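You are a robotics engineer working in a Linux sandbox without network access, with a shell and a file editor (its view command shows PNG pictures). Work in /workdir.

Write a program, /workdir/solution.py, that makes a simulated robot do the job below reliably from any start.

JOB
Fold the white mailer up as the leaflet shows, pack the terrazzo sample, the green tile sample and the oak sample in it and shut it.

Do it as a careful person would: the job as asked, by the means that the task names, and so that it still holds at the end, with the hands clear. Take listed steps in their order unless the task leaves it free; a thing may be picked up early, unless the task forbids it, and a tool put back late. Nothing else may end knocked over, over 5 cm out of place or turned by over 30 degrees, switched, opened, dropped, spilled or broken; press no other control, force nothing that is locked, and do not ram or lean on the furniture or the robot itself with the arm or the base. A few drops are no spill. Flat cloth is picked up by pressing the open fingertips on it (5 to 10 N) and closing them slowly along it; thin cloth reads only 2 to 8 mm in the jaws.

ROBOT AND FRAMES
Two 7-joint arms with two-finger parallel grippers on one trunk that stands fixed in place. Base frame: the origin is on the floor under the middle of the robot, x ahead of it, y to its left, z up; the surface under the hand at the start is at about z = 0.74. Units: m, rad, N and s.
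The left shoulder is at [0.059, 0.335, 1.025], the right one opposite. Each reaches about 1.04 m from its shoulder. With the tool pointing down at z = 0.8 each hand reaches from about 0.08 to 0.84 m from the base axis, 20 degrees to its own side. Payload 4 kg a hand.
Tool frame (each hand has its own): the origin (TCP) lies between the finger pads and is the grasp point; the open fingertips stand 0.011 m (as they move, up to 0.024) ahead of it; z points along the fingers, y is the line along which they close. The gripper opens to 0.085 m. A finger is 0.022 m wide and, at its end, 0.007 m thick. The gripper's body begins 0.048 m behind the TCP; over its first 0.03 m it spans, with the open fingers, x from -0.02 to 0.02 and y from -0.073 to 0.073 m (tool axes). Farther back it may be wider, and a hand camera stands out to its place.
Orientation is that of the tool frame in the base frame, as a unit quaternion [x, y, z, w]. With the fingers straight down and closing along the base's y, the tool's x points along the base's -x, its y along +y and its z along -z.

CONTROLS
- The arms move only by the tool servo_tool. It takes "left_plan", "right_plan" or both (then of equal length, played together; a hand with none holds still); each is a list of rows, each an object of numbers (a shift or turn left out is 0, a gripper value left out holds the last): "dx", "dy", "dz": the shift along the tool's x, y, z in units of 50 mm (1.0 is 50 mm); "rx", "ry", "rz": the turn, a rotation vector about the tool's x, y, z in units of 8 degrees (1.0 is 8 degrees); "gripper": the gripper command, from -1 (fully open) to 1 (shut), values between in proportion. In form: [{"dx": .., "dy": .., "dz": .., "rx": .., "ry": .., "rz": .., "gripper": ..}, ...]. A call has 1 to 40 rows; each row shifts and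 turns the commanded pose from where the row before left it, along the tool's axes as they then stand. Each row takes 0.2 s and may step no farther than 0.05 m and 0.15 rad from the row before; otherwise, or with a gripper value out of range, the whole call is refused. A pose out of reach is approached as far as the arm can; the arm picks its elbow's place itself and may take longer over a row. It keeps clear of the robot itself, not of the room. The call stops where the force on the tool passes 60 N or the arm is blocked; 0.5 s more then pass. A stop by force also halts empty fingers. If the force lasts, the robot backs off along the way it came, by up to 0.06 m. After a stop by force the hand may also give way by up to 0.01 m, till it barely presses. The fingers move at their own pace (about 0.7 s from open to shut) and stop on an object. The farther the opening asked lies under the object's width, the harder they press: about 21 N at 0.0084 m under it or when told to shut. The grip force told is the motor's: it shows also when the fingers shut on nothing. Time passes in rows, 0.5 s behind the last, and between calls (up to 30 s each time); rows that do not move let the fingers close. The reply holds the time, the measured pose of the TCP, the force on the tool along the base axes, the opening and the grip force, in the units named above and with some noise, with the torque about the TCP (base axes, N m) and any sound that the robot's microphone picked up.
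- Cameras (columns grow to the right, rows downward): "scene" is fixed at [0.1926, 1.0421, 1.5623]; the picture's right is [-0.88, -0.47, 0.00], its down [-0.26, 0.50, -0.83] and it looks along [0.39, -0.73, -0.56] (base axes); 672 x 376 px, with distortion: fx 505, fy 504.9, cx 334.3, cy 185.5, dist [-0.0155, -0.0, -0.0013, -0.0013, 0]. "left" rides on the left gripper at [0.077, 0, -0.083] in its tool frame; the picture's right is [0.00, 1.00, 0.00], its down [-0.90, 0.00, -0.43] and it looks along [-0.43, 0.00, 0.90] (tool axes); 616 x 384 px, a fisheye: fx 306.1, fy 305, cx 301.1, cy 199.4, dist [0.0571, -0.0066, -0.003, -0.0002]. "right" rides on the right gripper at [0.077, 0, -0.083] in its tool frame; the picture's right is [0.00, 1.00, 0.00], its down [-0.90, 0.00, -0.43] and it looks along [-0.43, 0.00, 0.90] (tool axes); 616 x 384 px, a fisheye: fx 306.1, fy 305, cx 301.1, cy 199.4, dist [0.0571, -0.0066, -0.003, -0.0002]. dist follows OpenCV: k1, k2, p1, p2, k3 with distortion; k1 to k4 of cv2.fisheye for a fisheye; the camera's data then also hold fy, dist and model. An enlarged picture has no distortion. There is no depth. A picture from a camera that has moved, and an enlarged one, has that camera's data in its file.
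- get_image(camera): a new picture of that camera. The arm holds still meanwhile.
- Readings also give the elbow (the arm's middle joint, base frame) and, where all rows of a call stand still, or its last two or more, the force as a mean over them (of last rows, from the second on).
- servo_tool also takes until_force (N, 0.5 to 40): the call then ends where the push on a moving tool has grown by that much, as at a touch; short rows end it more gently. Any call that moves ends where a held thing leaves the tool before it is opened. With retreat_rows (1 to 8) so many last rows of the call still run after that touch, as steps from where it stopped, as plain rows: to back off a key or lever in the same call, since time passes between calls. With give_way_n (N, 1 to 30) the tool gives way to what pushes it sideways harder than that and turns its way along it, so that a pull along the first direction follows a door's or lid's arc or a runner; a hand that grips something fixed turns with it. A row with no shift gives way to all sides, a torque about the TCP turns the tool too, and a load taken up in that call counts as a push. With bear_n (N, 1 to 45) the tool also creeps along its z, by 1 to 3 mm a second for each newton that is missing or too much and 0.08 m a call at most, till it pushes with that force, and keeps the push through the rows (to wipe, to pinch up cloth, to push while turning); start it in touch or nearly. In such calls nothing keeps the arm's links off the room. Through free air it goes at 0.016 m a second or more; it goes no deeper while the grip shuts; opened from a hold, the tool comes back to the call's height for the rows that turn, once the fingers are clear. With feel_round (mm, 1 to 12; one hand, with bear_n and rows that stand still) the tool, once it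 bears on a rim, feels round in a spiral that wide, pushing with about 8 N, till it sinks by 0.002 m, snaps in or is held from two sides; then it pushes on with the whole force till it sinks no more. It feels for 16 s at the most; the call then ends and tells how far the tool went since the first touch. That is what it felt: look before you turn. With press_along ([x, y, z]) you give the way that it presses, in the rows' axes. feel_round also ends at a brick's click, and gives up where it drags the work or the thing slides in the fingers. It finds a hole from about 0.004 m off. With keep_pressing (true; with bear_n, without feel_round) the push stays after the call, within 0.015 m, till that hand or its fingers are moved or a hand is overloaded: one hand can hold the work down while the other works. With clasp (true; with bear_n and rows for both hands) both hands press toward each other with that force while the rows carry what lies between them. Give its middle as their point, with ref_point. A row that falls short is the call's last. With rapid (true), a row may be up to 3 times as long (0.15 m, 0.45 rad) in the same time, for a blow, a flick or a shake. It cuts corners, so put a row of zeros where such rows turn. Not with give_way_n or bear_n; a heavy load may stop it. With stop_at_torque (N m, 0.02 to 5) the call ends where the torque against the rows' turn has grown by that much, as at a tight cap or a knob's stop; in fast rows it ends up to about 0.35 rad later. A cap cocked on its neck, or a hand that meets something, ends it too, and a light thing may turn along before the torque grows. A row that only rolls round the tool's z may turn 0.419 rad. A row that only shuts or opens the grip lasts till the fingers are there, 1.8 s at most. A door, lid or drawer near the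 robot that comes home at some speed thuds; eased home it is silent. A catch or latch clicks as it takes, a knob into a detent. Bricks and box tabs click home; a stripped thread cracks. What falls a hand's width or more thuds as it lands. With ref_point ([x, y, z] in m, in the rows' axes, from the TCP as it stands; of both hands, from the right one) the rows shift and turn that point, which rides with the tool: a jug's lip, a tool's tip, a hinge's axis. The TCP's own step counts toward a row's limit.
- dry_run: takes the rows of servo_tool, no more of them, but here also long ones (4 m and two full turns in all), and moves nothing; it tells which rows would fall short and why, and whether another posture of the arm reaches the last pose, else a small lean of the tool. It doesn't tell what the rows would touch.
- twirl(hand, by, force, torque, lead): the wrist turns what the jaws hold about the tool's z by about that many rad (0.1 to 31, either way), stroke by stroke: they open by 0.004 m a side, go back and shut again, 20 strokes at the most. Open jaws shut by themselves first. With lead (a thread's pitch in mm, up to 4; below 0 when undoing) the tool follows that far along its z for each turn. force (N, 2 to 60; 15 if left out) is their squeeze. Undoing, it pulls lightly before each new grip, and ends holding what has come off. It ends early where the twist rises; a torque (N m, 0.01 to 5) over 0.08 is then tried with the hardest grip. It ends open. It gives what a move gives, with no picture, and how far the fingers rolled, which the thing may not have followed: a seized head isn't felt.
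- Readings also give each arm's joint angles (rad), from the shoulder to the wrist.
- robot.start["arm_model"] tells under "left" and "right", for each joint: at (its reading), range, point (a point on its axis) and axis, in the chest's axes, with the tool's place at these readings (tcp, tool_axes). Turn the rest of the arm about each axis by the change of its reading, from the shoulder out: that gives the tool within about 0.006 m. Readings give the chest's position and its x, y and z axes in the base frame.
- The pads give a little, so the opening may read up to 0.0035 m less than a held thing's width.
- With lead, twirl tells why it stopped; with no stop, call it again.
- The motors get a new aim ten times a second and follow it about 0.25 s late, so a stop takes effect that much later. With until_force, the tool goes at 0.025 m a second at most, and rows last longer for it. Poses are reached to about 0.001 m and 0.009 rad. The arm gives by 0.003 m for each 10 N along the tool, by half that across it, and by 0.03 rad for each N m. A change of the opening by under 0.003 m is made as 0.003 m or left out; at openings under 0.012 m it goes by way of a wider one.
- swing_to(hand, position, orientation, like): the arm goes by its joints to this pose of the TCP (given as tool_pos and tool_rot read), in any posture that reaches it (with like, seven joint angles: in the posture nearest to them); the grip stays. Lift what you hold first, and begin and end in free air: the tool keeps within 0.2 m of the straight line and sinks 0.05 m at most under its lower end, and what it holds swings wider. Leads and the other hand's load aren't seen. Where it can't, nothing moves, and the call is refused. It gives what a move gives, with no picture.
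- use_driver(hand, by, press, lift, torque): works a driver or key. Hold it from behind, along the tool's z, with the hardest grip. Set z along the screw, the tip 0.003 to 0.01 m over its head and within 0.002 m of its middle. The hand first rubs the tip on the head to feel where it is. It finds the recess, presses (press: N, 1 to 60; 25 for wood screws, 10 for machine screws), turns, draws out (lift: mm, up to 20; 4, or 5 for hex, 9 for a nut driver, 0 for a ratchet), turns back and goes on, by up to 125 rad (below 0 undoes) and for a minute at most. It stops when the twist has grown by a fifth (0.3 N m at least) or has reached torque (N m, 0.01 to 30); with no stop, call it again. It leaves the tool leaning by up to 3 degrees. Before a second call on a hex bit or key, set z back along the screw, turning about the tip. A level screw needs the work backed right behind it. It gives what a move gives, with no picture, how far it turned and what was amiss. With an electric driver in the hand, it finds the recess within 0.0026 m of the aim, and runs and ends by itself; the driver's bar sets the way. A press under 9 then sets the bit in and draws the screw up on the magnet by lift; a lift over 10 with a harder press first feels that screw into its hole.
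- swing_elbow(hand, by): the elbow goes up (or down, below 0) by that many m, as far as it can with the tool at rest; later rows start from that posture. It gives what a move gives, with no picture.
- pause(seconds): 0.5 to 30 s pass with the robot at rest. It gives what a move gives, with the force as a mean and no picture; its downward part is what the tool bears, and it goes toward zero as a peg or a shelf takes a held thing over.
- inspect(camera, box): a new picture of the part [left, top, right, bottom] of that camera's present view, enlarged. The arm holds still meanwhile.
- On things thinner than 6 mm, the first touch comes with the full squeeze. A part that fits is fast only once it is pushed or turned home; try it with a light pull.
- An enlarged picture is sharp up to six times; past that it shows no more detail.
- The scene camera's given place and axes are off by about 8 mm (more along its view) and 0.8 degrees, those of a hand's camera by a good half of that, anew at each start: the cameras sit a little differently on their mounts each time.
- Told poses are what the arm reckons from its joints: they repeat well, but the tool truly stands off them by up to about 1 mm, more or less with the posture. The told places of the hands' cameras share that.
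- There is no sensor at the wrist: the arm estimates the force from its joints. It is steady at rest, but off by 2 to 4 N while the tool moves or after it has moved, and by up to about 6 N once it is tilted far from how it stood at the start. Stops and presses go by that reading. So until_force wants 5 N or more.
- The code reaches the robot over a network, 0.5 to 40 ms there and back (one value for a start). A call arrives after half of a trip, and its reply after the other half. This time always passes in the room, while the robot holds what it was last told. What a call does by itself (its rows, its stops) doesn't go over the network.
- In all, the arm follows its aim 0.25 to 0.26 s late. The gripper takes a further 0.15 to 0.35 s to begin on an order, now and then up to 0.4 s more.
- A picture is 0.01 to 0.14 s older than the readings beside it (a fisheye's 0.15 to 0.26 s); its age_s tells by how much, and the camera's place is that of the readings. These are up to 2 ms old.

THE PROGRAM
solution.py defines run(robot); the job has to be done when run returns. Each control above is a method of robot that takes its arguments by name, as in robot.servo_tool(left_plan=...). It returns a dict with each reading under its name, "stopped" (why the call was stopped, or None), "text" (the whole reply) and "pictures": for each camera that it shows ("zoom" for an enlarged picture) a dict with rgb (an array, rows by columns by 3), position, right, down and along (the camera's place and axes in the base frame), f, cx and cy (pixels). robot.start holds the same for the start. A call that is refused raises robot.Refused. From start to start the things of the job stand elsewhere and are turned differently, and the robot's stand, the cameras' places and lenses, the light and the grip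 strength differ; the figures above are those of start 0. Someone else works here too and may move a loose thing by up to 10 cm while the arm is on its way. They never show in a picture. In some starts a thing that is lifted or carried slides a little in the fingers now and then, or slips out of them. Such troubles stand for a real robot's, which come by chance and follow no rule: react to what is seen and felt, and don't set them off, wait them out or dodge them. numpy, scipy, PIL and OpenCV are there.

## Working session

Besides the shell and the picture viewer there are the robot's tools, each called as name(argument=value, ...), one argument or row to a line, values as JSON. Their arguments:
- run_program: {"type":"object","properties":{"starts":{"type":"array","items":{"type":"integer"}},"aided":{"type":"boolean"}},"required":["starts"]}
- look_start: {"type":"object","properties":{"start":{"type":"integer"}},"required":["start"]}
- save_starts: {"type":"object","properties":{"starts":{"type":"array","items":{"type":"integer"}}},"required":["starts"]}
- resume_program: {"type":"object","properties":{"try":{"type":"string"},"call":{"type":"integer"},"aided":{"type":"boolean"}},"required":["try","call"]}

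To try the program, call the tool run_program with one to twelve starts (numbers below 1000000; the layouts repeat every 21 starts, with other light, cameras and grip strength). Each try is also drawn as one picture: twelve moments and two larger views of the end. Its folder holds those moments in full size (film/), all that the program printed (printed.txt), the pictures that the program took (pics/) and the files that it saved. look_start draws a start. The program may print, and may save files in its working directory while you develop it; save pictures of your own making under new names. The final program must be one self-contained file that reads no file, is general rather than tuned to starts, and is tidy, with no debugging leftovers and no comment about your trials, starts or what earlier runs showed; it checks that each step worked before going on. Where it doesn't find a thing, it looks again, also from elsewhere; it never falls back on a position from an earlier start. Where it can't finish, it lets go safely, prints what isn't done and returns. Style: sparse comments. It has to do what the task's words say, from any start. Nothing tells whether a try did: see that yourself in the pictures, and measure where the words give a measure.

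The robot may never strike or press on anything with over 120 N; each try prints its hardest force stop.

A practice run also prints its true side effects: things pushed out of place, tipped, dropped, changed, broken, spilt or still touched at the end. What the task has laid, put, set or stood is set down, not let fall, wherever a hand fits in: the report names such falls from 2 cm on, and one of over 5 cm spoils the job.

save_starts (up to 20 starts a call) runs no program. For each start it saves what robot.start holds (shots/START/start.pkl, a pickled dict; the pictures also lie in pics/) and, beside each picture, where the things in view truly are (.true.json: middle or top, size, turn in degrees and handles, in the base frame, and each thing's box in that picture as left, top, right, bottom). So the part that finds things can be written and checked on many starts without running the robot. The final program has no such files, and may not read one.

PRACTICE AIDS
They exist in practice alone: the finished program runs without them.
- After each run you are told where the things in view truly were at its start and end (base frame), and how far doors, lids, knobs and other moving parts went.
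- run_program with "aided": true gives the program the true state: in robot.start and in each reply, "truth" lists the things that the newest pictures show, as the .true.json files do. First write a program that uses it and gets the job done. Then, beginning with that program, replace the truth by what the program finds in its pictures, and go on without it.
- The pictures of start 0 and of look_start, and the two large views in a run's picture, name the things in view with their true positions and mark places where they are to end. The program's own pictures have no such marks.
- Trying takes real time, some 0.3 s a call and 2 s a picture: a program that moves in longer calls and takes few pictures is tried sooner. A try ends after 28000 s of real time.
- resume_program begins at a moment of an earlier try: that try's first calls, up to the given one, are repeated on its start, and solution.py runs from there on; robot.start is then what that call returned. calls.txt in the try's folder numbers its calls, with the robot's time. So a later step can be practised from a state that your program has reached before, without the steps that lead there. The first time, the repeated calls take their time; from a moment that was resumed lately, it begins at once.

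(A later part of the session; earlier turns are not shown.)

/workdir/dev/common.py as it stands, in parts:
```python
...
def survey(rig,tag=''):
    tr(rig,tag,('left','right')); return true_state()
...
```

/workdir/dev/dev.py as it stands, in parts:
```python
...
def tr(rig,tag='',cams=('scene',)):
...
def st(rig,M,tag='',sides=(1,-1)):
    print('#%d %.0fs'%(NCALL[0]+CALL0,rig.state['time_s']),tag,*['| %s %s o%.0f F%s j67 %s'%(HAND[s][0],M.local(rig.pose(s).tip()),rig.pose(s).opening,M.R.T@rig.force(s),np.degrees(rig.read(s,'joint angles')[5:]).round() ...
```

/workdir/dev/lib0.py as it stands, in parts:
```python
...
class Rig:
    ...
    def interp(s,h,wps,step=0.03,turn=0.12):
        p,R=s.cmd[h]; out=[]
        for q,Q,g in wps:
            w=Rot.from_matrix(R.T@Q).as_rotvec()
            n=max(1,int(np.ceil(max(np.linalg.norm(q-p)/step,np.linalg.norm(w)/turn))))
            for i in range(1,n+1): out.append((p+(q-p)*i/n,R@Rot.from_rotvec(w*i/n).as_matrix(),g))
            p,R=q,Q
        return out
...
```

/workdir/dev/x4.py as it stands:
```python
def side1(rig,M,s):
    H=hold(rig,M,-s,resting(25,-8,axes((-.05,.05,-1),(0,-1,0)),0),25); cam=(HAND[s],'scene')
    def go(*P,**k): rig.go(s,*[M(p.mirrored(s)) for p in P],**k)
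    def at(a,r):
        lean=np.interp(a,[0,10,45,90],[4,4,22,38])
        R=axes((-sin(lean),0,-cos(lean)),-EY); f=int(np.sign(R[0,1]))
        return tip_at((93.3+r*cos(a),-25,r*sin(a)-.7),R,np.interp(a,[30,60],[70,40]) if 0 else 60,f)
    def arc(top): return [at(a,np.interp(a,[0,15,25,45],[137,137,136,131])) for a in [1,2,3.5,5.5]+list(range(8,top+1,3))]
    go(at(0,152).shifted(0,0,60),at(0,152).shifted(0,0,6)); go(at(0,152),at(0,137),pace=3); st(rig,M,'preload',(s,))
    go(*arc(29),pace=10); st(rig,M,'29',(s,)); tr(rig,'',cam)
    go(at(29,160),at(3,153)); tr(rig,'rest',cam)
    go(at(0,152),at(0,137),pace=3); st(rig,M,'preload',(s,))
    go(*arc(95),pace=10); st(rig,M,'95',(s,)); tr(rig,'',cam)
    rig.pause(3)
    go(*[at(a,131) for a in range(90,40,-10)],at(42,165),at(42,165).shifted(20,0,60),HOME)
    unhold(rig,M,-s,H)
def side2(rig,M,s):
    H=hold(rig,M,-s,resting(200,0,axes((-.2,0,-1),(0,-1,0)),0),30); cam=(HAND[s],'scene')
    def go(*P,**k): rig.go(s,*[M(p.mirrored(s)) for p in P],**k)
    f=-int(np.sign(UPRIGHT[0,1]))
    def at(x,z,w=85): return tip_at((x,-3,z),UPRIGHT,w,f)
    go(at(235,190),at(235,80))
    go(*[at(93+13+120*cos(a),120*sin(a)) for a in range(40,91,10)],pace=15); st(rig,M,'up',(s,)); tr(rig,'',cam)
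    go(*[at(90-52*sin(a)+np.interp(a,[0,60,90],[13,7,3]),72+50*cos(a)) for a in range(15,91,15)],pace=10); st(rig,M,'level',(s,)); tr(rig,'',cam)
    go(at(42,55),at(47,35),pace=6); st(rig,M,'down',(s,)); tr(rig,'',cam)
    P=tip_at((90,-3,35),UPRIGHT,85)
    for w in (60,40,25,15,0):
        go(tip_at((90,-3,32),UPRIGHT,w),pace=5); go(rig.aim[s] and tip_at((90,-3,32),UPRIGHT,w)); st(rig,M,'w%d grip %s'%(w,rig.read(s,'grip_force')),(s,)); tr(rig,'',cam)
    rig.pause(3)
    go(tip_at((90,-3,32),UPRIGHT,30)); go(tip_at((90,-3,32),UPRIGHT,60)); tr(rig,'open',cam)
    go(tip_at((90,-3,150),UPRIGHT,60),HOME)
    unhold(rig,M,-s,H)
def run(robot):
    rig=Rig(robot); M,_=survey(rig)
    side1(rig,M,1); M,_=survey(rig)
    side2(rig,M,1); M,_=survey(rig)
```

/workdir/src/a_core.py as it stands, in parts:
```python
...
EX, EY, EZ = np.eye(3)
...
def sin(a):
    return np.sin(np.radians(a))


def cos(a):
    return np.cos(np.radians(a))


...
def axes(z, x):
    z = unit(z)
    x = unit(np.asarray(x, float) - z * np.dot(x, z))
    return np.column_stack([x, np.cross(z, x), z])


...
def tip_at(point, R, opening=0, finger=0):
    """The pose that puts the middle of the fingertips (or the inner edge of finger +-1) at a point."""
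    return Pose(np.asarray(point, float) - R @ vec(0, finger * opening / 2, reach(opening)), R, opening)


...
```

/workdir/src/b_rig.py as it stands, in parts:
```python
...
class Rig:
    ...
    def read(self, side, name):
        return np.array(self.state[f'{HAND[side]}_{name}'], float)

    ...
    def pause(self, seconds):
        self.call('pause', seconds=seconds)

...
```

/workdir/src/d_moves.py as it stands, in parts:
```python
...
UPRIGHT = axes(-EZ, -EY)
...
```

```bash
cd /workdir; dev/l | sed 's/beL=8[0-9] feL=8[0-9] //; s/ ? .*//' | cut -c1-170
```

```text
#133  T: back=73 front=80 beR=86 feR=89 wingR=1 [0.505, -0.001, 0.741] -87.0 0
#134 217s pre | l [-24.8  -8.4   8.6] o0 F[ 0.6 -0.5  1.2] j67 [ 46 109]
#135 219s held | l [-25.3  -8.4   2.9] o0 F[-3.  -3.  25.4] j67 [ 45 108]
#137 223s preload | r [206.3 -25.7   2.3] o62 F[7.9 0.9 3. ] j67 [ 50 119]
#138 226s 29 | r [182.3 -25.7  72. ] o60 F[ 0.3  0.3 -0.9] j67 [ 52 129]
#140  T: back=74 front=79 lid=4 beR=86 feR=89 innerR=-1 topR=3 [0.506, -0.001, 0.741] -87.0 0
#143 rest T: back=74 front=79 lid=4 beR=86 feR=89 innerR=-1 topR=3 [0.506, -0.001, 0.741] -87.0 0
#144 229s preload | r [206.3 -25.9   2.1] o62 F[ 6.3 -0.1  0.6] j67 [ 50 119]
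#145 237s 95 | r [ 58.  -25.8 148.9] o60 F[ 0.3  0.1 -0.7] j67 [ 43 132]
#147  T: back=74 front=79 beR=88 feR=89 innerR=8 wingR=1 outerR=85 topR=17 [0.506, -0.001, 0.741] -87.0 0
#153  T: back=75 front=78 beR=86 feR=89 innerR=3 wingR=1 outerR=44 topR=9 [0.506, -0.002, 0.741] -87.0 0
#154 249s pre | l [-199.4   -0.3    9. ] o0 F[ 0.7 -1.   4.5] j67 [ 34 135]
#155 250s held | l [-200.4   -1.6    2.7] o0 F[-1.5 -5.2 31.9] j67 [ 32 134]
#157 255s up | r [148.2  -3.9 120. ] o85 F[ 0.4  2.1 -2.5] j67 [ 69 121]
#159  T: back=75 front=79 beR=87 feR=89 innerR=5 wingR=1 outerR=84 topR=12 [0.506, -0.002, 0.742] -87.0 0
#160 258s level | r [83.9 -3.8 72.5] o86 F[-0.2  0.3  0.7] j67 [ 65 114]
#162  T: back=74 front=79 beR=103 feR=106 innerR=27 wingR=1 outerR=93 topR=61 [0.506, -0.002, 0.741] -87.0 0
#163 260s down | r [89.2 -4.  34.9] o85 F[-1.4  0.6  1.2] j67 [ 61 112]
#165  T: back=74 front=79 beR=101 feR=98 innerR=67 wingR=1 outerR=92 topR=66 [0.506, -0.002, 0.741] -87.0 0
#167 262s w60 grip 1.0 | r [89.4 -4.3 32.2] o60 F[-1.   0.5  0.2] j67 [ 63 112]
#169  T: back=74 front=79 beR=89 feR=89 innerR=82 wingR=1 outerR=88 topR=64 [0.506, -0.002, 0.742] -87.0 0
#171 264s w40 grip 0.8 | r [88.9 -4.2 31.9] o41 F[-2.7  0.7 -0.8] j67 [ 63 112]
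#173  T: back=74 front=79 beR=89 feR=89 innerR=94 wingR=1 outerR=89 topR=62 [0.506, -0.002, 0.742] -87.0 0
#175 266s w25 grip 1.8 | r [87.8 -4.4 31.4] o26 F[-2.9 -1.  -0.8] j67 [ 63 113]
#177  T: back=74 front=79 innerL=1 outerL=-3 beR=89 feR=89 innerR=105 wingR=1 outerR=89 topR=58 [0.506, -0.002, 0.743] -87.0 1
#179 268s w15 grip 6.1 | r [87.3 -4.4 31.5] o17 F[-3.6 -0.8 -0.6] j67 [ 63 113]
#181  T: back=74 front=79 innerL=1 outerL=-2 beR=90 feR=89 innerR=112 wingR=1 outerR=90 topR=56 [0.506, -0.002, 0.743] -87.0 0
#183 270s w0 grip 21.6 | r [90.5 -4.2 31.5] o9 F[ 1.2 -1.8 -1.4] j67 [ 63 113]
#185  T: back=74 front=79 outerL=-1 beR=90 feR=90 innerR=122 wingR=1 outerR=90 topR=57 [0.506, -0.002, 0.742] -87.0 0
#190 open T: back=74 front=79 beR=89 feR=89 innerR=101 wingR=1 outerR=88 topR=46 [0.506, -0.002, 0.742] -86.0 0
#195  T: back=75 front=79 beR=85 feR=89 innerR=72 wingR=1 outerR=51 topR=34 [0.506, -0.002, 0.741] -86.0 0
```

```bash
cd /workdir
python3 - <<'E'
s=open('dev/x4.py').read()
open('dev/common.py','a').write(s[:s.index('def side2')])
s=s[s.index('def side2'):]
i=s.index("    go(*[at(93+13"); j=s.index("    rig.pause(3)")
s=s[:i]+'''    go(*[at(93+13+120*cos(a),120*sin(a)) for a in range(40,91,10)],pace=15)
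    go(*[at(90-np.interp(a,[0,90],[50,32])*sin(a)+np.interp(a,[0,60,90],[13,7,3]),72+np.interp(a,[0,90],[50,32])*cos(a)) for a in range(15,91,15)],pace=10); st(rig,M,'level',(s,)); tr(rig,'',cam)
    def two(x,z,w): return tip_at((x+w/2,-3,z),UPRIGHT,w)
    go(at(63,60),pace=4); st(rig,M,'60',(s,)); tr(rig,'',cam)
    for x,z,w in ((66,55,36),(70,40,28),(74,25,23),(79,12,17),(85,9,11),(90,7,0)):
        go(two(x,z,w),pace=3); st(rig,M,'z%d grip %s'%(z,rig.read(s,'grip_force')),(s,)); tr(rig,'',cam)
'''+s[j:]
s=s.replace("go(tip_at((90,-3,32),UPRIGHT,30)); go(tip_at((90,-3,32),UPRIGHT,60))","go(two(80,9,20)); go(two(70,12,40))").replace("tip_at((90,-3,150),UPRIGHT,60)","two(70,150,40)")
s=s.replace("    side1(rig,M,1); M,_=survey(rig)\n","")
open('dev/x5.py','w').write(s)
E
cat > dev/l <<'E'
#!/bin/bash
cd /workdir; cat $(ls -d runs/* | tail -1)/log.txt | sed "${1:-s/ ? .*//}; s/ ? .*//" | cut -c1-200
E
dev/b x5.py 153
```

```text
(no output)
```

resume_program(
  try="runs/020_start8",
  call=153,
  aided=true,
)

```text
start 8: the program ran to its end; ended at 282 s after 40 calls; force stops 0; side effects: none; picture: runs/021_start8/film.png
truly, at the start (base frame, m): white mailer middle [0.545, 0.001, 0.741], turned -82.0 degrees; terrazzo sample middle [0.824, -0.17, 0.748], turned 51.0 degrees; white mailer inside top [0.549, 0.001, 0.743], turned -82.0 degrees; green tile sample middle [0.622, -0.301, 0.748], turned 170.0 degrees; oak sample middle [0.793, 0.312, 0.748], turned 171.0 degrees; white mailer right inner wall middle [0.575, -0.2, 0.741], turned to -0.0 degrees (shut 90.0, open 0.0); white mailer right wall top middle [0.569, -0.163, 0.741], turned to -0.0 degrees (shut 90.0, open 0.0); white mailer right front ear middle [0.478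, -0.123, 0.741], turned to -0.0 degrees (shut 90.0, open 0.0); white mailer right outer wall middle [0.564, -0.126, 0.741], turned to -0.0 degrees (shut 90.0, open 0.0); white mailer left front ear middle [0.445, 0.1, 0.741], turned to -0.0 degrees (shut 90.0, open 0.0); white mailer left inner wall middle [0.516, 0.201, 0.741], turned to -0.0 degrees (shut 90.0, open 0.0); white mailer left wall top middle [0.521, 0.165, 0.741], turned to -0.0 degrees (shut 90.0, open 0.0); white mailer left outer wall middle [0.526, 0.127, 0.741], turned to -0.0 degrees (shut 90.0, open 0.0); white mailer right back ear middle [0.645, -0.098, 0.741], turned to 0.0 degrees (shut 90.0, open 0.0); white mailer front wall middle [0.46, -0.012, 0.741], turned to -0.0 degrees (shut 90.0, open 0.0); white mailer left back ear middle [0.612, 0.124, 0.741], turned to 0.0 degrees (shut 90.0, open 0.0)
truly, at the end (base frame, m): white mailer middle [0.505, -0.002, 0.741], turned -86.0 degrees; terrazzo sample middle [0.824, -0.17, 0.748], turned 51.0 degrees; white mailer inside top [0.509, -0.001, 0.743], turned -86.0 degrees; green tile sample middle [0.622, -0.301, 0.748], turned 170.0 degrees; oak sample middle [0.793, 0.312, 0.748], turned 171.0 degrees; white mailer right inner wall middle [0.512, -0.108, 0.815], turned to 71.6 degrees (shut 90.0, open 0.0); white mailer right wall top middle [0.514, -0.138, 0.799], turned to 34.0 degrees (shut 90.0, open 0.0); white mailer left lid wing middle [0.577, 0.11, 0.857], turned to 0.0 degrees (shut 90.0, open 0.0); white mailer right lid wing middle [0.589, -0.104, 0.857], turned to 1.4 degrees (shut 90.0, open 0.0); white mailer right front ear middle [0.475, -0.094, 0.778], turned to 88.7 degrees (shut 90.0, open 0.0); white mailer left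 front ear middle [0.464, 0.086, 0.778], turned to 89.2 degrees (shut 90.0, open 0.0); white mailer right outer wall middle [0.512, -0.116, 0.769], turned to 51.2 degrees (shut 90.0, open 0.0); white mailer left inner wall middle [0.493, 0.201, 0.742], turned to 0.3 degrees (shut 90.0, open 0.0); white mailer right back ear middle [0.549, -0.091, 0.779], turned to 85.7 degrees (shut 90.0, open 0.0); white mailer left back ear middle [0.538, 0.092, 0.779], turned to 86.4 degrees (shut 90.0, open 0.0); white mailer left wall top middle [0.495, 0.164, 0.742], turned to -0.1 degrees (shut 90.0, open 0.0)
truly, parts that move: white mailer right inner wall turns from 90 (shut) to 0 (open) degrees: -0 at the start, -1.1 to 122.1 on the way, 71.6 at the end; white mailer right wall top turns from 90 (shut) to 0 (open) degrees: -0 at the start, -0.3 to 70.9 on the way, 34 at the end; white mailer right front ear turns from 90 (shut) to 0 (open) degrees: -0 at the start, -0 to 89.9 on the way, 88.7 at the end; white mailer right outer wall turns from 90 (shut) to 0 (open) degrees: -0 at the start, -0 to 90.3 on the way, 51.2 at the end; white mailer left front ear turns from 90 (shut) to 0 (open) degrees: -0 at the start, -0 to 89.3 on the way, 89.2 at the end; white mailer left inner wall turns from 90 (shut) to 0 (open) degrees: -0 at the start, -0 to 0.4 on the way, 0.3 at the end; white mailer left wall top turns from 90 (shut) to 0 (open) degrees: -0 at the start, -0.5 to -0 on the way, -0.1 at the end; white mailer left outer wall turns from 90 (shut) to 0 (open) degrees: -0 at the start, -0.4 to 0.3 on the way, 0 at the end
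```

```bash
cd /workdir; dev/l 's/beL=8[0-9] feL=8[0-9] //'
```

```text
#155  T: back=75 front=78 beR=86 feR=89 innerR=3 wingR=1 outerR=44 topR=9 [0.506, -0.002, 0.741] -87.0 0
#156 249s pre | l [-199.1    0.2    7.9] o0 F[ 0.9 -0.8  4.7] j67 [ 34 135]
#157 250s held | l [-200.     0.3    2.6] o0 F[-1.7 -4.8 37.4] j67 [ 33 134]
#160 259s level | r [103.9  -2.9  72.8] o85 F[-0.9  2.3  2.8] j67 [ 65 115]
#162  T: back=74 front=79 beR=89 feR=89 innerR=28 wingR=1 outerR=88 topR=68 [0.506, -0.002, 0.741] -87.0 0
#163 260s 60 | r [106.4  -2.9  61.7] o86 F[-0.5  1.1  2.4] j67 [ 64 115]
#165  T: back=74 front=79 beR=90 feR=89 innerR=47 wingR=1 outerR=88 topR=71 [0.506, -0.002, 0.741] -87.0 0
#166 263s z55 grip 0.2 | r [84.9 -2.8 54.9] o36 F[-1.1  1.4  0. ] j67 [ 65 113]
#168  T: back=74 front=79 beR=88 feR=89 innerR=69 wingR=1 outerR=87 topR=63 [0.506, -0.002, 0.741] -87.0 0
#169 264s z40 grip 1.0 | r [84.6 -3.8 39.3] o28 F[-0.5 -1.9  1.4] j67 [ 63 112]
#171  T: back=74 front=79 beR=89 feR=89 innerR=90 wingR=1 outerR=89 topR=64 [0.506, -0.002, 0.742] -87.0 0
#172 266s z25 grip 1.5 | r [85.6 -2.5 25.6] o24 F[-4.   0.6  3.7] j67 [ 62 112]
#174  T: back=74 front=79 beR=89 feR=89 innerR=104 wingR=1 outerR=89 topR=61 [0.506, -0.002, 0.741] -87.0 0
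#175 268s z12 grip 4.1 | r [86.  -2.  15.5] o18 F[-5.1  0.4  6.3] j67 [ 61 111]
#177  T: back=74 front=79 beR=90 feR=89 innerR=111 wingR=1 outerR=90 topR=59 [0.506, -0.002, 0.741] -87.0 0
#178 269s z9 grip 4.6 | r [89.9 -2.3 10.6] o11 F[-5.2  1.1  4.2] j67 [ 61 111]
#180  T: back=75 front=79 beR=90 feR=90 innerR=120 wingR=1 outerR=90 topR=57 [0.506, -0.002, 0.741] -87.0 0
#181 270s z7 grip 24.1 | r [90.5 -2.4  9.4] o9 F[-1.8  0.6  7.6] j67 [ 61 111]
#183  T: back=75 front=79 beR=90 feR=90 innerR=122 wingR=1 outerR=90 topR=57 [0.506, -0.002, 0.742] -87.0 0
#188 open T: back=75 front=79 beR=90 feR=90 innerR=118 wingR=1 outerR=90 topR=48 [0.506, -0.002, 0.742] -87.0 0
#193  T: back=75 front=81 beR=86 feR=89 innerR=72 wingR=1 outerR=51 topR=34 [0.505, -0.002, 0.741] -86.0 0
```

```bash
cd /workdir; python3 - <<'E'
s=open('dev/x5.py').read()
s=s.replace("f=-int(np.sign(UPRIGHT[0,1]))","R=axes((0,sin(32),-cos(32)),-EY); f=-int(np.sign(R[0,1]))")
s=s.replace("tip_at((x,-3,z),UPRIGHT,w,f)","tip_at((x,18,z+5),R,w,f)").replace("tip_at((x+w/2,-3,z),UPRIGHT,w)","tip_at((x+w/2,18,z+5),R,w)")
s=s.replace("""    go(at(63,60),pace=4); st(rig,M,'60',(s,)); tr(rig,'',cam)
""","    go(at(56,58),pace=4)\n")
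s=s.replace("((66,55,36),(70,40,28),(74,25,23),(79,12,17),(85,9,11),(90,7,0))","((58,50,40),(70,30,26),(83,22,14),(83,14,14),(83,10,14),(83,6,14),(83,1,14),(83,-4,14),(83,-9,14),(90,-9,0))")
s=s.replace("go(two(80,9,20)); go(two(70,12,40))","go(two(83,12,14)); go(two(80,15,20)); go(two(70,15,40))")
open('dev/x5.py','w').write(s)
E
dev/b x5.py 153
```

```text
(no output)
```

resume_program(
  try="runs/020_start8",
  call=153,
  aided=true,
)

```text
start 8: the program ran to its end; ended at 285 s after 51 calls; force stops 0; side effects: none; picture: runs/022_start8/film.png
truly, at the start (base frame, m): white mailer middle [0.545, 0.001, 0.741], turned -82.0 degrees; terrazzo sample middle [0.824, -0.17, 0.748], turned 51.0 degrees; white mailer inside top [0.549, 0.001, 0.743], turned -82.0 degrees; green tile sample middle [0.622, -0.301, 0.748], turned 170.0 degrees; oak sample middle [0.793, 0.312, 0.748], turned 171.0 degrees; white mailer right inner wall middle [0.575, -0.2, 0.741], turned to -0.0 degrees (shut 90.0, open 0.0); white mailer right wall top middle [0.569, -0.163, 0.741], turned to -0.0 degrees (shut 90.0, open 0.0); white mailer right front ear middle [0.478, -0.123, 0.741], turned to -0.0 degrees (shut 90.0, open 0.0); white mailer right outer wall middle [0.564, -0.126, 0.741], turned to -0.0 degrees (shut 90.0, open 0.0); white mailer left front ear middle [0.445, 0.1, 0.741], turned to -0.0 degrees (shut 90.0, open 0.0); white mailer left inner wall middle [0.516, 0.201, 0.741], turned to -0.0 degrees (shut 90.0, open 0.0); white mailer left wall top middle [0.521, 0.165, 0.741], turned to -0.0 degrees (shut 90.0, open 0.0); white mailer left outer wall middle [0.526, 0.127, 0.741], turned to -0.0 degrees (shut 90.0, open 0.0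); white mailer right back ear middle [0.645, -0.098, 0.741], turned to 0.0 degrees (shut 90.0, open 0.0); white mailer front wall middle [0.46, -0.012, 0.741], turned to -0.0 degrees (shut 90.0, open 0.0); white mailer left back ear middle [0.612, 0.124, 0.741], turned to 0.0 degrees (shut 90.0, open 0.0)
truly, at the end (base frame, m): white mailer middle [0.505, -0.003, 0.741], turned -86.0 degrees; terrazzo sample middle [0.824, -0.17, 0.748], turned 51.0 degrees; white mailer inside top [0.509, -0.003, 0.743], turned -86.0 degrees; green tile sample middle [0.622, -0.301, 0.748], turned 170.0 degrees; oak sample middle [0.793, 0.312, 0.748], turned 171.0 degrees; white mailer right inner wall middle [0.512, -0.111, 0.816], turned to 68.4 degrees (shut 90.0, open 0.0); white mailer right wall top middle [0.514, -0.141, 0.798], turned to 34.8 degrees (shut 90.0, open 0.0); white mailer right lid wing middle [0.588, -0.106, 0.857], turned to 1.4 degrees (shut 90.0, open 0.0); white mailer left lid wing middle [0.576, 0.109, 0.857], turned to 0.0 degrees (shut 90.0, open 0.0); white mailer right front ear middle [0.476, -0.096, 0.778], turned to 88.7 degrees (shut 90.0, open 0.0); white mailer right outer wall middle [0.513, -0.118, 0.768], turned to 50.6 degrees (shut 90.0, open 0.0); white mailer right back ear middle [0.549, -0.092, 0.779], turned to 85.6 degrees (shut 90.0, open 0.0); white mailer left front ear middle [0.464, 0.084, 0.778], turned to 89.2 degrees (shut 90.0, open 0.0); white mailer left inner wall middle [0.493, 0.199, 0.742], turned to 0.0 degrees (shut 90.0, open 0.0); white mailer left back ear middle [0.537, 0.09, 0.779], turned to 86.4 degrees (shut 90.0, open 0.0); white mailer tuck flap middle [0.596, 0.002, 0.937], turned to -0.0 degrees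 (shut 90.0, open 0.0)
truly, parts that move: white mailer right inner wall turns from 90 (shut) to 0 (open) degrees: -0 at the start, -0 to 115 on the way, 68.4 at the end; white mailer right wall top turns from 90 (shut) to 0 (open) degrees: -0 at the start, -0 to 69.5 on the way, 34.8 at the end; white mailer right front ear turns from 90 (shut) to 0 (open) degrees: -0 at the start, -0 to 91.9 on the way, 88.7 at the end; white mailer right outer wall turns from 90 (shut) to 0 (open) degrees: -0 at the start, -0 to 90.3 on the way, 50.6 at the end; white mailer left front ear turns from 90 (shut) to 0 (open) degrees: -0 at the start, -0 to 89.3 on the way, 89.2 at the end; white mailer left inner wall turns from 90 (shut) to 0 (open) degrees: -0 at the start, -0 to 0.4 on the way, 0 at the end; white mailer left wall top turns from 90 (shut) to 0 (open) degrees: -0 at the start, -0.4 to -0 on the way, -0 at the end; white mailer left outer wall turns from 90 (shut) to 0 (open) degrees: -0 at the start, -0.5 to 0.2 on the way, 0 at the end
```

```bash
cd /workdir; dev/l 's/beL=8[0-9] feL=8[0-9] //'
```

```text
#155  T: back=75 front=78 beR=86 feR=89 innerR=3 wingR=1 outerR=44 topR=9 [0.506, -0.002, 0.741] -87.0 0
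#156 249s pre | l [-199.5   -0.1    8.4] o0 F[ 0.5 -1.7  2.6] j67 [ 34 135]
#157 250s held | l [-199.9    0.1    2.6] o0 F[-0.5 -2.9 34. ] j67 [ 32 134]
#160 259s level | r [103.4  17.7  77.6] o85 F[-1.9  1.9  2.4] j67 [51 62]
#162  T: back=74 front=79 beR=94 feR=90 innerR=34 wingR=1 outerR=90 topR=62 [0.506, -0.002, 0.741] -87.0 0
#164 262s z50 grip 0.1 | r [78.1 17.9 54.8] o40 F[ 0.2  0.2 -0.8] j67 [53 59]
#166  T: back=74 front=79 beR=89 feR=89 innerR=67 wingR=1 outerR=87 topR=64 [0.506, -0.002, 0.741] -87.0 0
   !! call 167 servo_tool stopped in row 5 (right hand): the held thing left the tool; the commanded pose is now the measured one []
#167 264s z30 grip 2.0 | r [81.5 17.9 42.8] o27 F[-0.4 -0.5 -2.4] j67 [53 57]
#169  T: back=74 front=79 beR=94 feR=92 innerR=91 wingR=1 outerR=90 topR=62 [0.505, -0.002, 0.741] -87.0 0
#170 266s z22 grip 7.8 | r [87.1 20.6 34.3] o16 F[-2.  -1.6 10.4] j67 [53 54]
#172  T: back=74 front=79 beR=90 feR=89 innerR=111 wingR=1 outerR=90 topR=60 [0.506, -0.001, 0.741] -86.0 0
#173 267s z14 grip 6.9 | r [87.2 20.9 25.2] o16 F[-2.2  0.6  9.3] j67 [53 53]
#175  T: back=74 front=79 beR=90 feR=89 innerR=114 wingR=1 outerR=90 topR=59 [0.506, -0.001, 0.741] -86.0 0
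#176 268s z10 grip 13.1 | r [86.1 20.6 20.6] o18 F[-4.3  0.8  7.8] j67 [53 52]
#178  T: back=74 front=79 beR=90 feR=89 innerR=114 wingR=1 outerR=90 topR=56 [0.506, -0.001, 0.741] -86.0 0
#179 269s z6 grip 13.4 | r [85.9 20.6 20.7] o19 F[-3.  -1.5 16.1] j67 [53 52]
#181  T: back=74 front=79 beR=90 feR=89 innerR=114 wingR=1 outerR=90 topR=56 [0.506, -0.001, 0.741] -86.0 0
#182 270s z1 grip 13.3 | r [85.9 20.7 20.3] o19 F[-1.4 -3.6 24.9] j67 [53 52]
#184  T: back=75 front=79 beR=90 feR=89 innerR=114 wingR=1 outerR=90 topR=56 [0.506, -0.001, 0.741] -86.0 0
#185 270s z-4 grip 13.4 | r [86.  20.8 20.2] o19 F[ 0.3 -5.8 32.9] j67 [53 52]
#187  T: back=75 front=79 beR=90 feR=89 innerR=114 wingR=1 outerR=90 topR=56 [0.506, -0.001, 0.741] -86.0 0
#188 271s z-9 grip 13.5 | r [85.9 20.7 19.9] o19 F[ 2.1 -7.2 43.3] j67 [53 52]
#190  T: back=75 front=79 beR=90 feR=89 innerR=113 wingR=1 outerR=90 topR=57 [0.506, -0.001, 0.741] -86.0 0
#191 272s z-9 grip 28.7 | r [86.6 20.7 19.6] o17 F[ 2.1 -8.6 40.7] j67 [53 52]
#193  T: back=75 front=79 beR=90 feR=89 innerR=115 wingR=1 outerR=90 topR=57 [0.506, -0.001, 0.741] -86.0 0
#199 open T: back=76 front=79 beR=89 feR=89 innerR=107 wingR=1 outerR=89 topR=54 [0.506, -0.004, 0.742] -86.0 0
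#204  T: back=75 front=80 beR=86 feR=89 innerR=68 wingR=1 outerR=51 topR=35 [0.505, -0.003, 0.741] -86.0 0
```

```bash
cd /workdir; ls; ls dev src runs
```

```text
__pycache__
dev
pics
runs
shots
solution.py
src
start0
tmp
dev:
b
chk.py
common.py
dev.py
e1.py
e2.py
e3.py
e4.py
e5.py
e6.py
l
lib0.py
mk.sh
mont.py
p
t1.py
t2.py
tools.py
x1.py
x2.py
x3.py
x4.py
x5.py

runs:
003_start9
004_start9
005_start9
006_start9
007_start9
008_start9
009_start9
010_start9
011_start9
012_start9
013_start8
014_start8
015_start8
016_start8
017_start8
018_start8
019_start8
020_start8
021_start8
022_start8

src:
a_core.py
b_rig.py
d_moves.py
```

```bash
cd /workdir; cat src/a_core.py src/b_rig.py src/d_moves.py
```

```text
"""Folds a roll-end mailer, packs three samples in it and shuts it.

Lengths are in mm, angles in degrees. The mailer's frame has its origin on the table under the middle of the
base, X along the base and Y toward the lid. side = +1 is the right hand and the mailer's +X end.
"""
import cv2
import numpy as np
from scipy import ndimage
from scipy.spatial.transform import Rotation

EX, EY, EZ = np.eye(3)
HAND = {1: 'right', -1: 'left'}


class Trouble(Exception):
    pass


def vec(*v):
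    return np.array(v, float)


def unit(v):
    return np.asarray(v, float) / np.linalg.norm(v)


def sin(a):
    return np.sin(np.radians(a))


def cos(a):
    return np.cos(np.radians(a))


def wrap(a, period=360):
    return (a + period / 2) % period - period / 2


def turn(axis, angle):
    return Rotation.from_rotvec(unit(axis) * np.radians(angle)).as_matrix()


def axes(z, x):
    z = unit(z)
    x = unit(np.asarray(x, float) - z * np.dot(x, z))
    return np.column_stack([x, np.cross(z, x), z])


def reach(opening):
    """How far the fingertips stand ahead of the TCP."""
    return 24 + 57.2 * (np.sqrt(1 - ((opening / 2 - 5.5) / 57.2) ** 2) - 0.9954)


class Pose:
    """A pose of the TCP with the opening of the fingers."""

    def __init__(self, p, R, opening):
        self.p, self.R, self.opening = np.asarray(p, float), R, opening

    def shifted(self, *d):
        return Pose(self.p + vec(*d), self.R, self.opening)

    def backed(self, distance):
        return self.shifted(*(-distance * self.R[:, 2]))

    def opened(self, opening):
        return Pose(self.p, self.R, opening)

    def mirrored(self, side):
        if side > 0:
            return self
        return Pose(self.p * (-1, 1, 1), np.diag([-1, 1, 1]) @ self.R @ np.diag([1, -1, 1]), self.opening)

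    def tip(self):
        return self.p + self.R[:, 2] * reach(self.opening)


def tip_at(point, R, opening=0, finger=0):
    """The pose that puts the middle of the fingertips (or the inner edge of finger +-1) at a point."""
    return Pose(np.asarray(point, float) - R @ vec(0, finger * opening / 2, reach(opening)), R, opening)


class Place:
    """A frame that lies on the table."""

    def __init__(self, x, y, yaw, z):
        self.x, self.y, self.yaw, self.z = x, y, yaw, z
        self.o, self.R = vec(x, y, z), turn(EZ, yaw)

    def world(self, points):
        return np.asarray(points, float) @ self.R.T + self.o

    def local(self, points):
        return (np.asarray(points, float) - self.o) @ self.R

    def __call__(self, pose):
        return Pose(self.world(pose.p), self.R @ pose.R, pose.opening)


# ---------------------------------------------------------------- the blank

CARD = 3.0
WALL_Y, SIDE_X, WALL_H = 51.6, 93.3, 68.7


def both_sides(half):
    return half + [(-x, y) for x, y in half[::-1]]


def make_panels():
    """name: (parent, a point of the crease, the way from the crease into the panel, outline), all laid flat."""
    ear = [(90, 53.7), (133.5, 54), (137.5, 58), (137.5, 102), (112, 116.5), (90, 118)]
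    wing = [(82, 123), (91, 124), (100, 127), (112, 134), (123, 143), (133, 154), (141.5, 165), (141.5, 192.5),
            (82, 213)]
    tuck = [(77.5, 220.1), (77.5, 260.5), (75.8, 269), (71, 276), (64, 280.8), (55.5, 282.5)]
    panels = {
        'base': (None, None, None, both_sides([(93.3, -51.6), (93.3, 51.6)])),
        'front': ('base', (0, -51.6), (0, -1), both_sides([(90, -120.3), (90, -51.6)])),
        'back': ('base', (0, 51.6), (0, 1), both_sides([(90, 51.6), (90, 120.3)])),
        'lid': ('back', (0, 120.3), (0, 1), both_sides([(82, 120.3), (82, 220.1)])),
        'tuck': ('lid', (0, 220.1), (0, 1), both_sides(tuck)),
    }
    for s in (1, -1):
        for name, parent, x, outline in (
                ('front ear', 'front', 90, [(x, -y) for x, y in ear]),
                ('back ear', 'back', 90, ear),
                ('wing', 'lid', 82, wing),
                ('outer', 'base', 93.3, [(93.3, -52), (162.3, -52), (162.3, 52), (93.3, 52)]),
                ('top', ('outer', s), 162.3, [(162.3, -48.3), (169.1, -48), (169.1, 48), (162.3, 48.3)]),
                ('inner', ('top', s), 169.1, [(169.1, -48), (236.5, -45), (236.5, 45), (169.1, 48)])):
            panels[name, s] = (parent, (s * x, 0), (s, 0), [(s * u, v) for u, v in outline])
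    return panels


PANELS = make_panels()


def fold(angles):
    """The rotation and shift that take each flat panel to its folded place."""
    frames = {'base': (np.eye(3), np.zeros(3))}
    for name, (parent, crease, way, _) in PANELS.items():
        if parent:
            R, t = frames[parent]
            angle = angles.get(name, 0)
            if angle:
                Q, c = turn((way[1], -way[0], 0), angle), vec(*crease, CARD / 2)
                R, t = R @ Q, t + R @ (c - Q @ c)
            frames[name] = R, t
    return frames


def on_panel(name, angles, x, y, z=0.0):
    """Where a point of the flat blank goes; z = 0 is the outer face."""
    R, t = fold(angles)[name]
    return R @ vec(x, y, z) + t

# ---------------------------------------------------------------- the robot


def split(R, side):
    """Lean (a rotation vector) and camera bearing of a tool, the bearing within the wrist's range."""
    axis = np.cross(-EZ, R[:, 2])
    lean = axis * np.arctan2(np.linalg.norm(axis), -R[2, 2]) / max(np.linalg.norm(axis), 1e-9)
    x = Rotation.from_rotvec(-lean).apply(R[:, 0])
    return np.r_[lean, np.radians((np.degrees(np.arctan2(side * x[1], -x[0])) + 50) % 360 - 50)]


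def join(parts, side):
    return Rotation.from_rotvec(parts[:3]).as_matrix() @ axes(-EZ, (-np.cos(parts[3]), side * np.sin(parts[3]), 0))


class Rig:
    """Keeps the commanded poses, since the robot's rows are steps from them."""

    def __init__(self, robot):
        self.robot, self.state = robot, robot.start
        self.aim = {side: self.pose(side) for side in HAND}

    def call(self, name, **arguments):
        reply = getattr(self.robot, name)(**arguments)
        if 'left_tool_pos' in reply:
            self.state = reply
        return reply

    def read(self, side, name):
        return np.array(self.state[f'{HAND[side]}_{name}'], float)

    def pose(self, side):
        return Pose(1000 * self.read(side, 'tool_pos'), Rotation.from_quat(self.read(side, 'tool_rot')).as_matrix(),
                    1000 * float(self.read(side, 'opening')))

    def force(self, side):
        return self.read(side, 'wrist_force')

    def settle(self, side):
        """Takes the measured pose as the commanded one. Only for a hand that touches nothing."""
        self.aim[side] = self.pose(side).opened(self.aim[side].opening)

    def steps(self, side, path, pace):
        poses, last = [], self.aim[side]
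        for goal in path:
            a, b = split(last.R, side), split(goal.R, side)
            swing = np.degrees(np.linalg.norm(b[:3] - a[:3]))
            size = max(np.linalg.norm(goal.p - last.p) / pace, swing / 7)
            n = max(1, int(np.ceil(max(size, np.degrees(abs(b[3] - a[3])) / 8))))
            while True:
                part = [Pose(last.p + (goal.p - last.p) * t, join(a + (b - a) * t, side), goal.opening)
                        for t in np.arange(1, n + 1) / n]
                turns = [Rotation.from_matrix(u.R.T @ v.R).magnitude() for u, v in zip([last] + part, part)]
                if max(turns) < 0.147:
                    break
                n += 1
            poses += part
            last = goal
        return poses

    def move(self, paths, pace=35, **options):
        """Takes each hand through its poses at pace mm a row. True if no row was cut short."""
        poses = {side: self.steps(side, path, pace) for side, path in paths.items()}
        n = max(map(len, poses.values()))
        for first in range(0, n, 40):
            plans = {}
            for side, path in poses.items():
                plans[HAND[side] + '_plan'] = rows = []
                for i in range(first, min(first + 40, n)):
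                    last, goal = self.aim[side], path[min(i, len(path) - 1)]
                    step = np.r_[last.R.T @ (goal.p - last.p) / 50,
                                 Rotation.from_matrix(last.R.T @ goal.R).as_rotvec(degrees=True) / 8,
                                 np.clip(1 - goal.opening / 42.5, -1, 1)]
                    rows.append(dict(zip(('dx', 'dy', 'dz', 'rx', 'ry', 'rz', 'gripper'), map(float, step))))
                    self.aim[side] = goal
            reply = self.call('servo_tool', **plans, **options)
            if reply['stopped'] or 'out of reach' in reply['text']:
                for side in paths:
                    self.settle(side)
                return False
        return True

    def go(self, side, *path, **options):
        return self.move({side: path}, **options)

    def pause(self, seconds):
        self.call('pause', seconds=seconds)

    def picture(self, camera):
        return self.call('get_image', camera=camera)['pictures'][camera]

# ---------------------------------------------------------------- moves on the mailer

UPRIGHT = axes(-EZ, -EY)
HOME = tip_at((200, -40, 210), UPRIGHT, 85)
GIVE, SPLAY = 0.58, 0.14  # mm per N of push: the arm gives along it, and would slide away from its shoulder


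def lowest(pose):
    return min((pose.p + pose.R @ vec(x, y, reach(pose.opening)))[2]
               for x in (-11, 11) for y in (-pose.opening / 2 - 5, pose.opening / 2 + 5))


def resting(x, y, R, opening, height=CARD):
    """The pose in which the fingertips just touch a level face."""
    pose = tip_at((x, y, height), R, opening)
    return pose.shifted(0, 0, height - lowest(pose))


def pressing(pose, side, force):
    """The aim (base frame) that makes a resting hand push straight down."""
    outward = unit((pose.p - vec(59, -side * 335, 0)) * (1, 1, 0))
    return pose.shifted(*(-force * (GIVE * EZ + SPLAY * outward)))


def hooked(edge, outward, R, opening, finger, depth):
    """The pose in which a finger's inner face lies behind a panel's edge and overlaps it by depth."""
    steep = finger * R[:, 1] @ outward > 0
    return tip_at(edge + depth * (R[:, 2] if steep else -outward), R, opening, finger)
```

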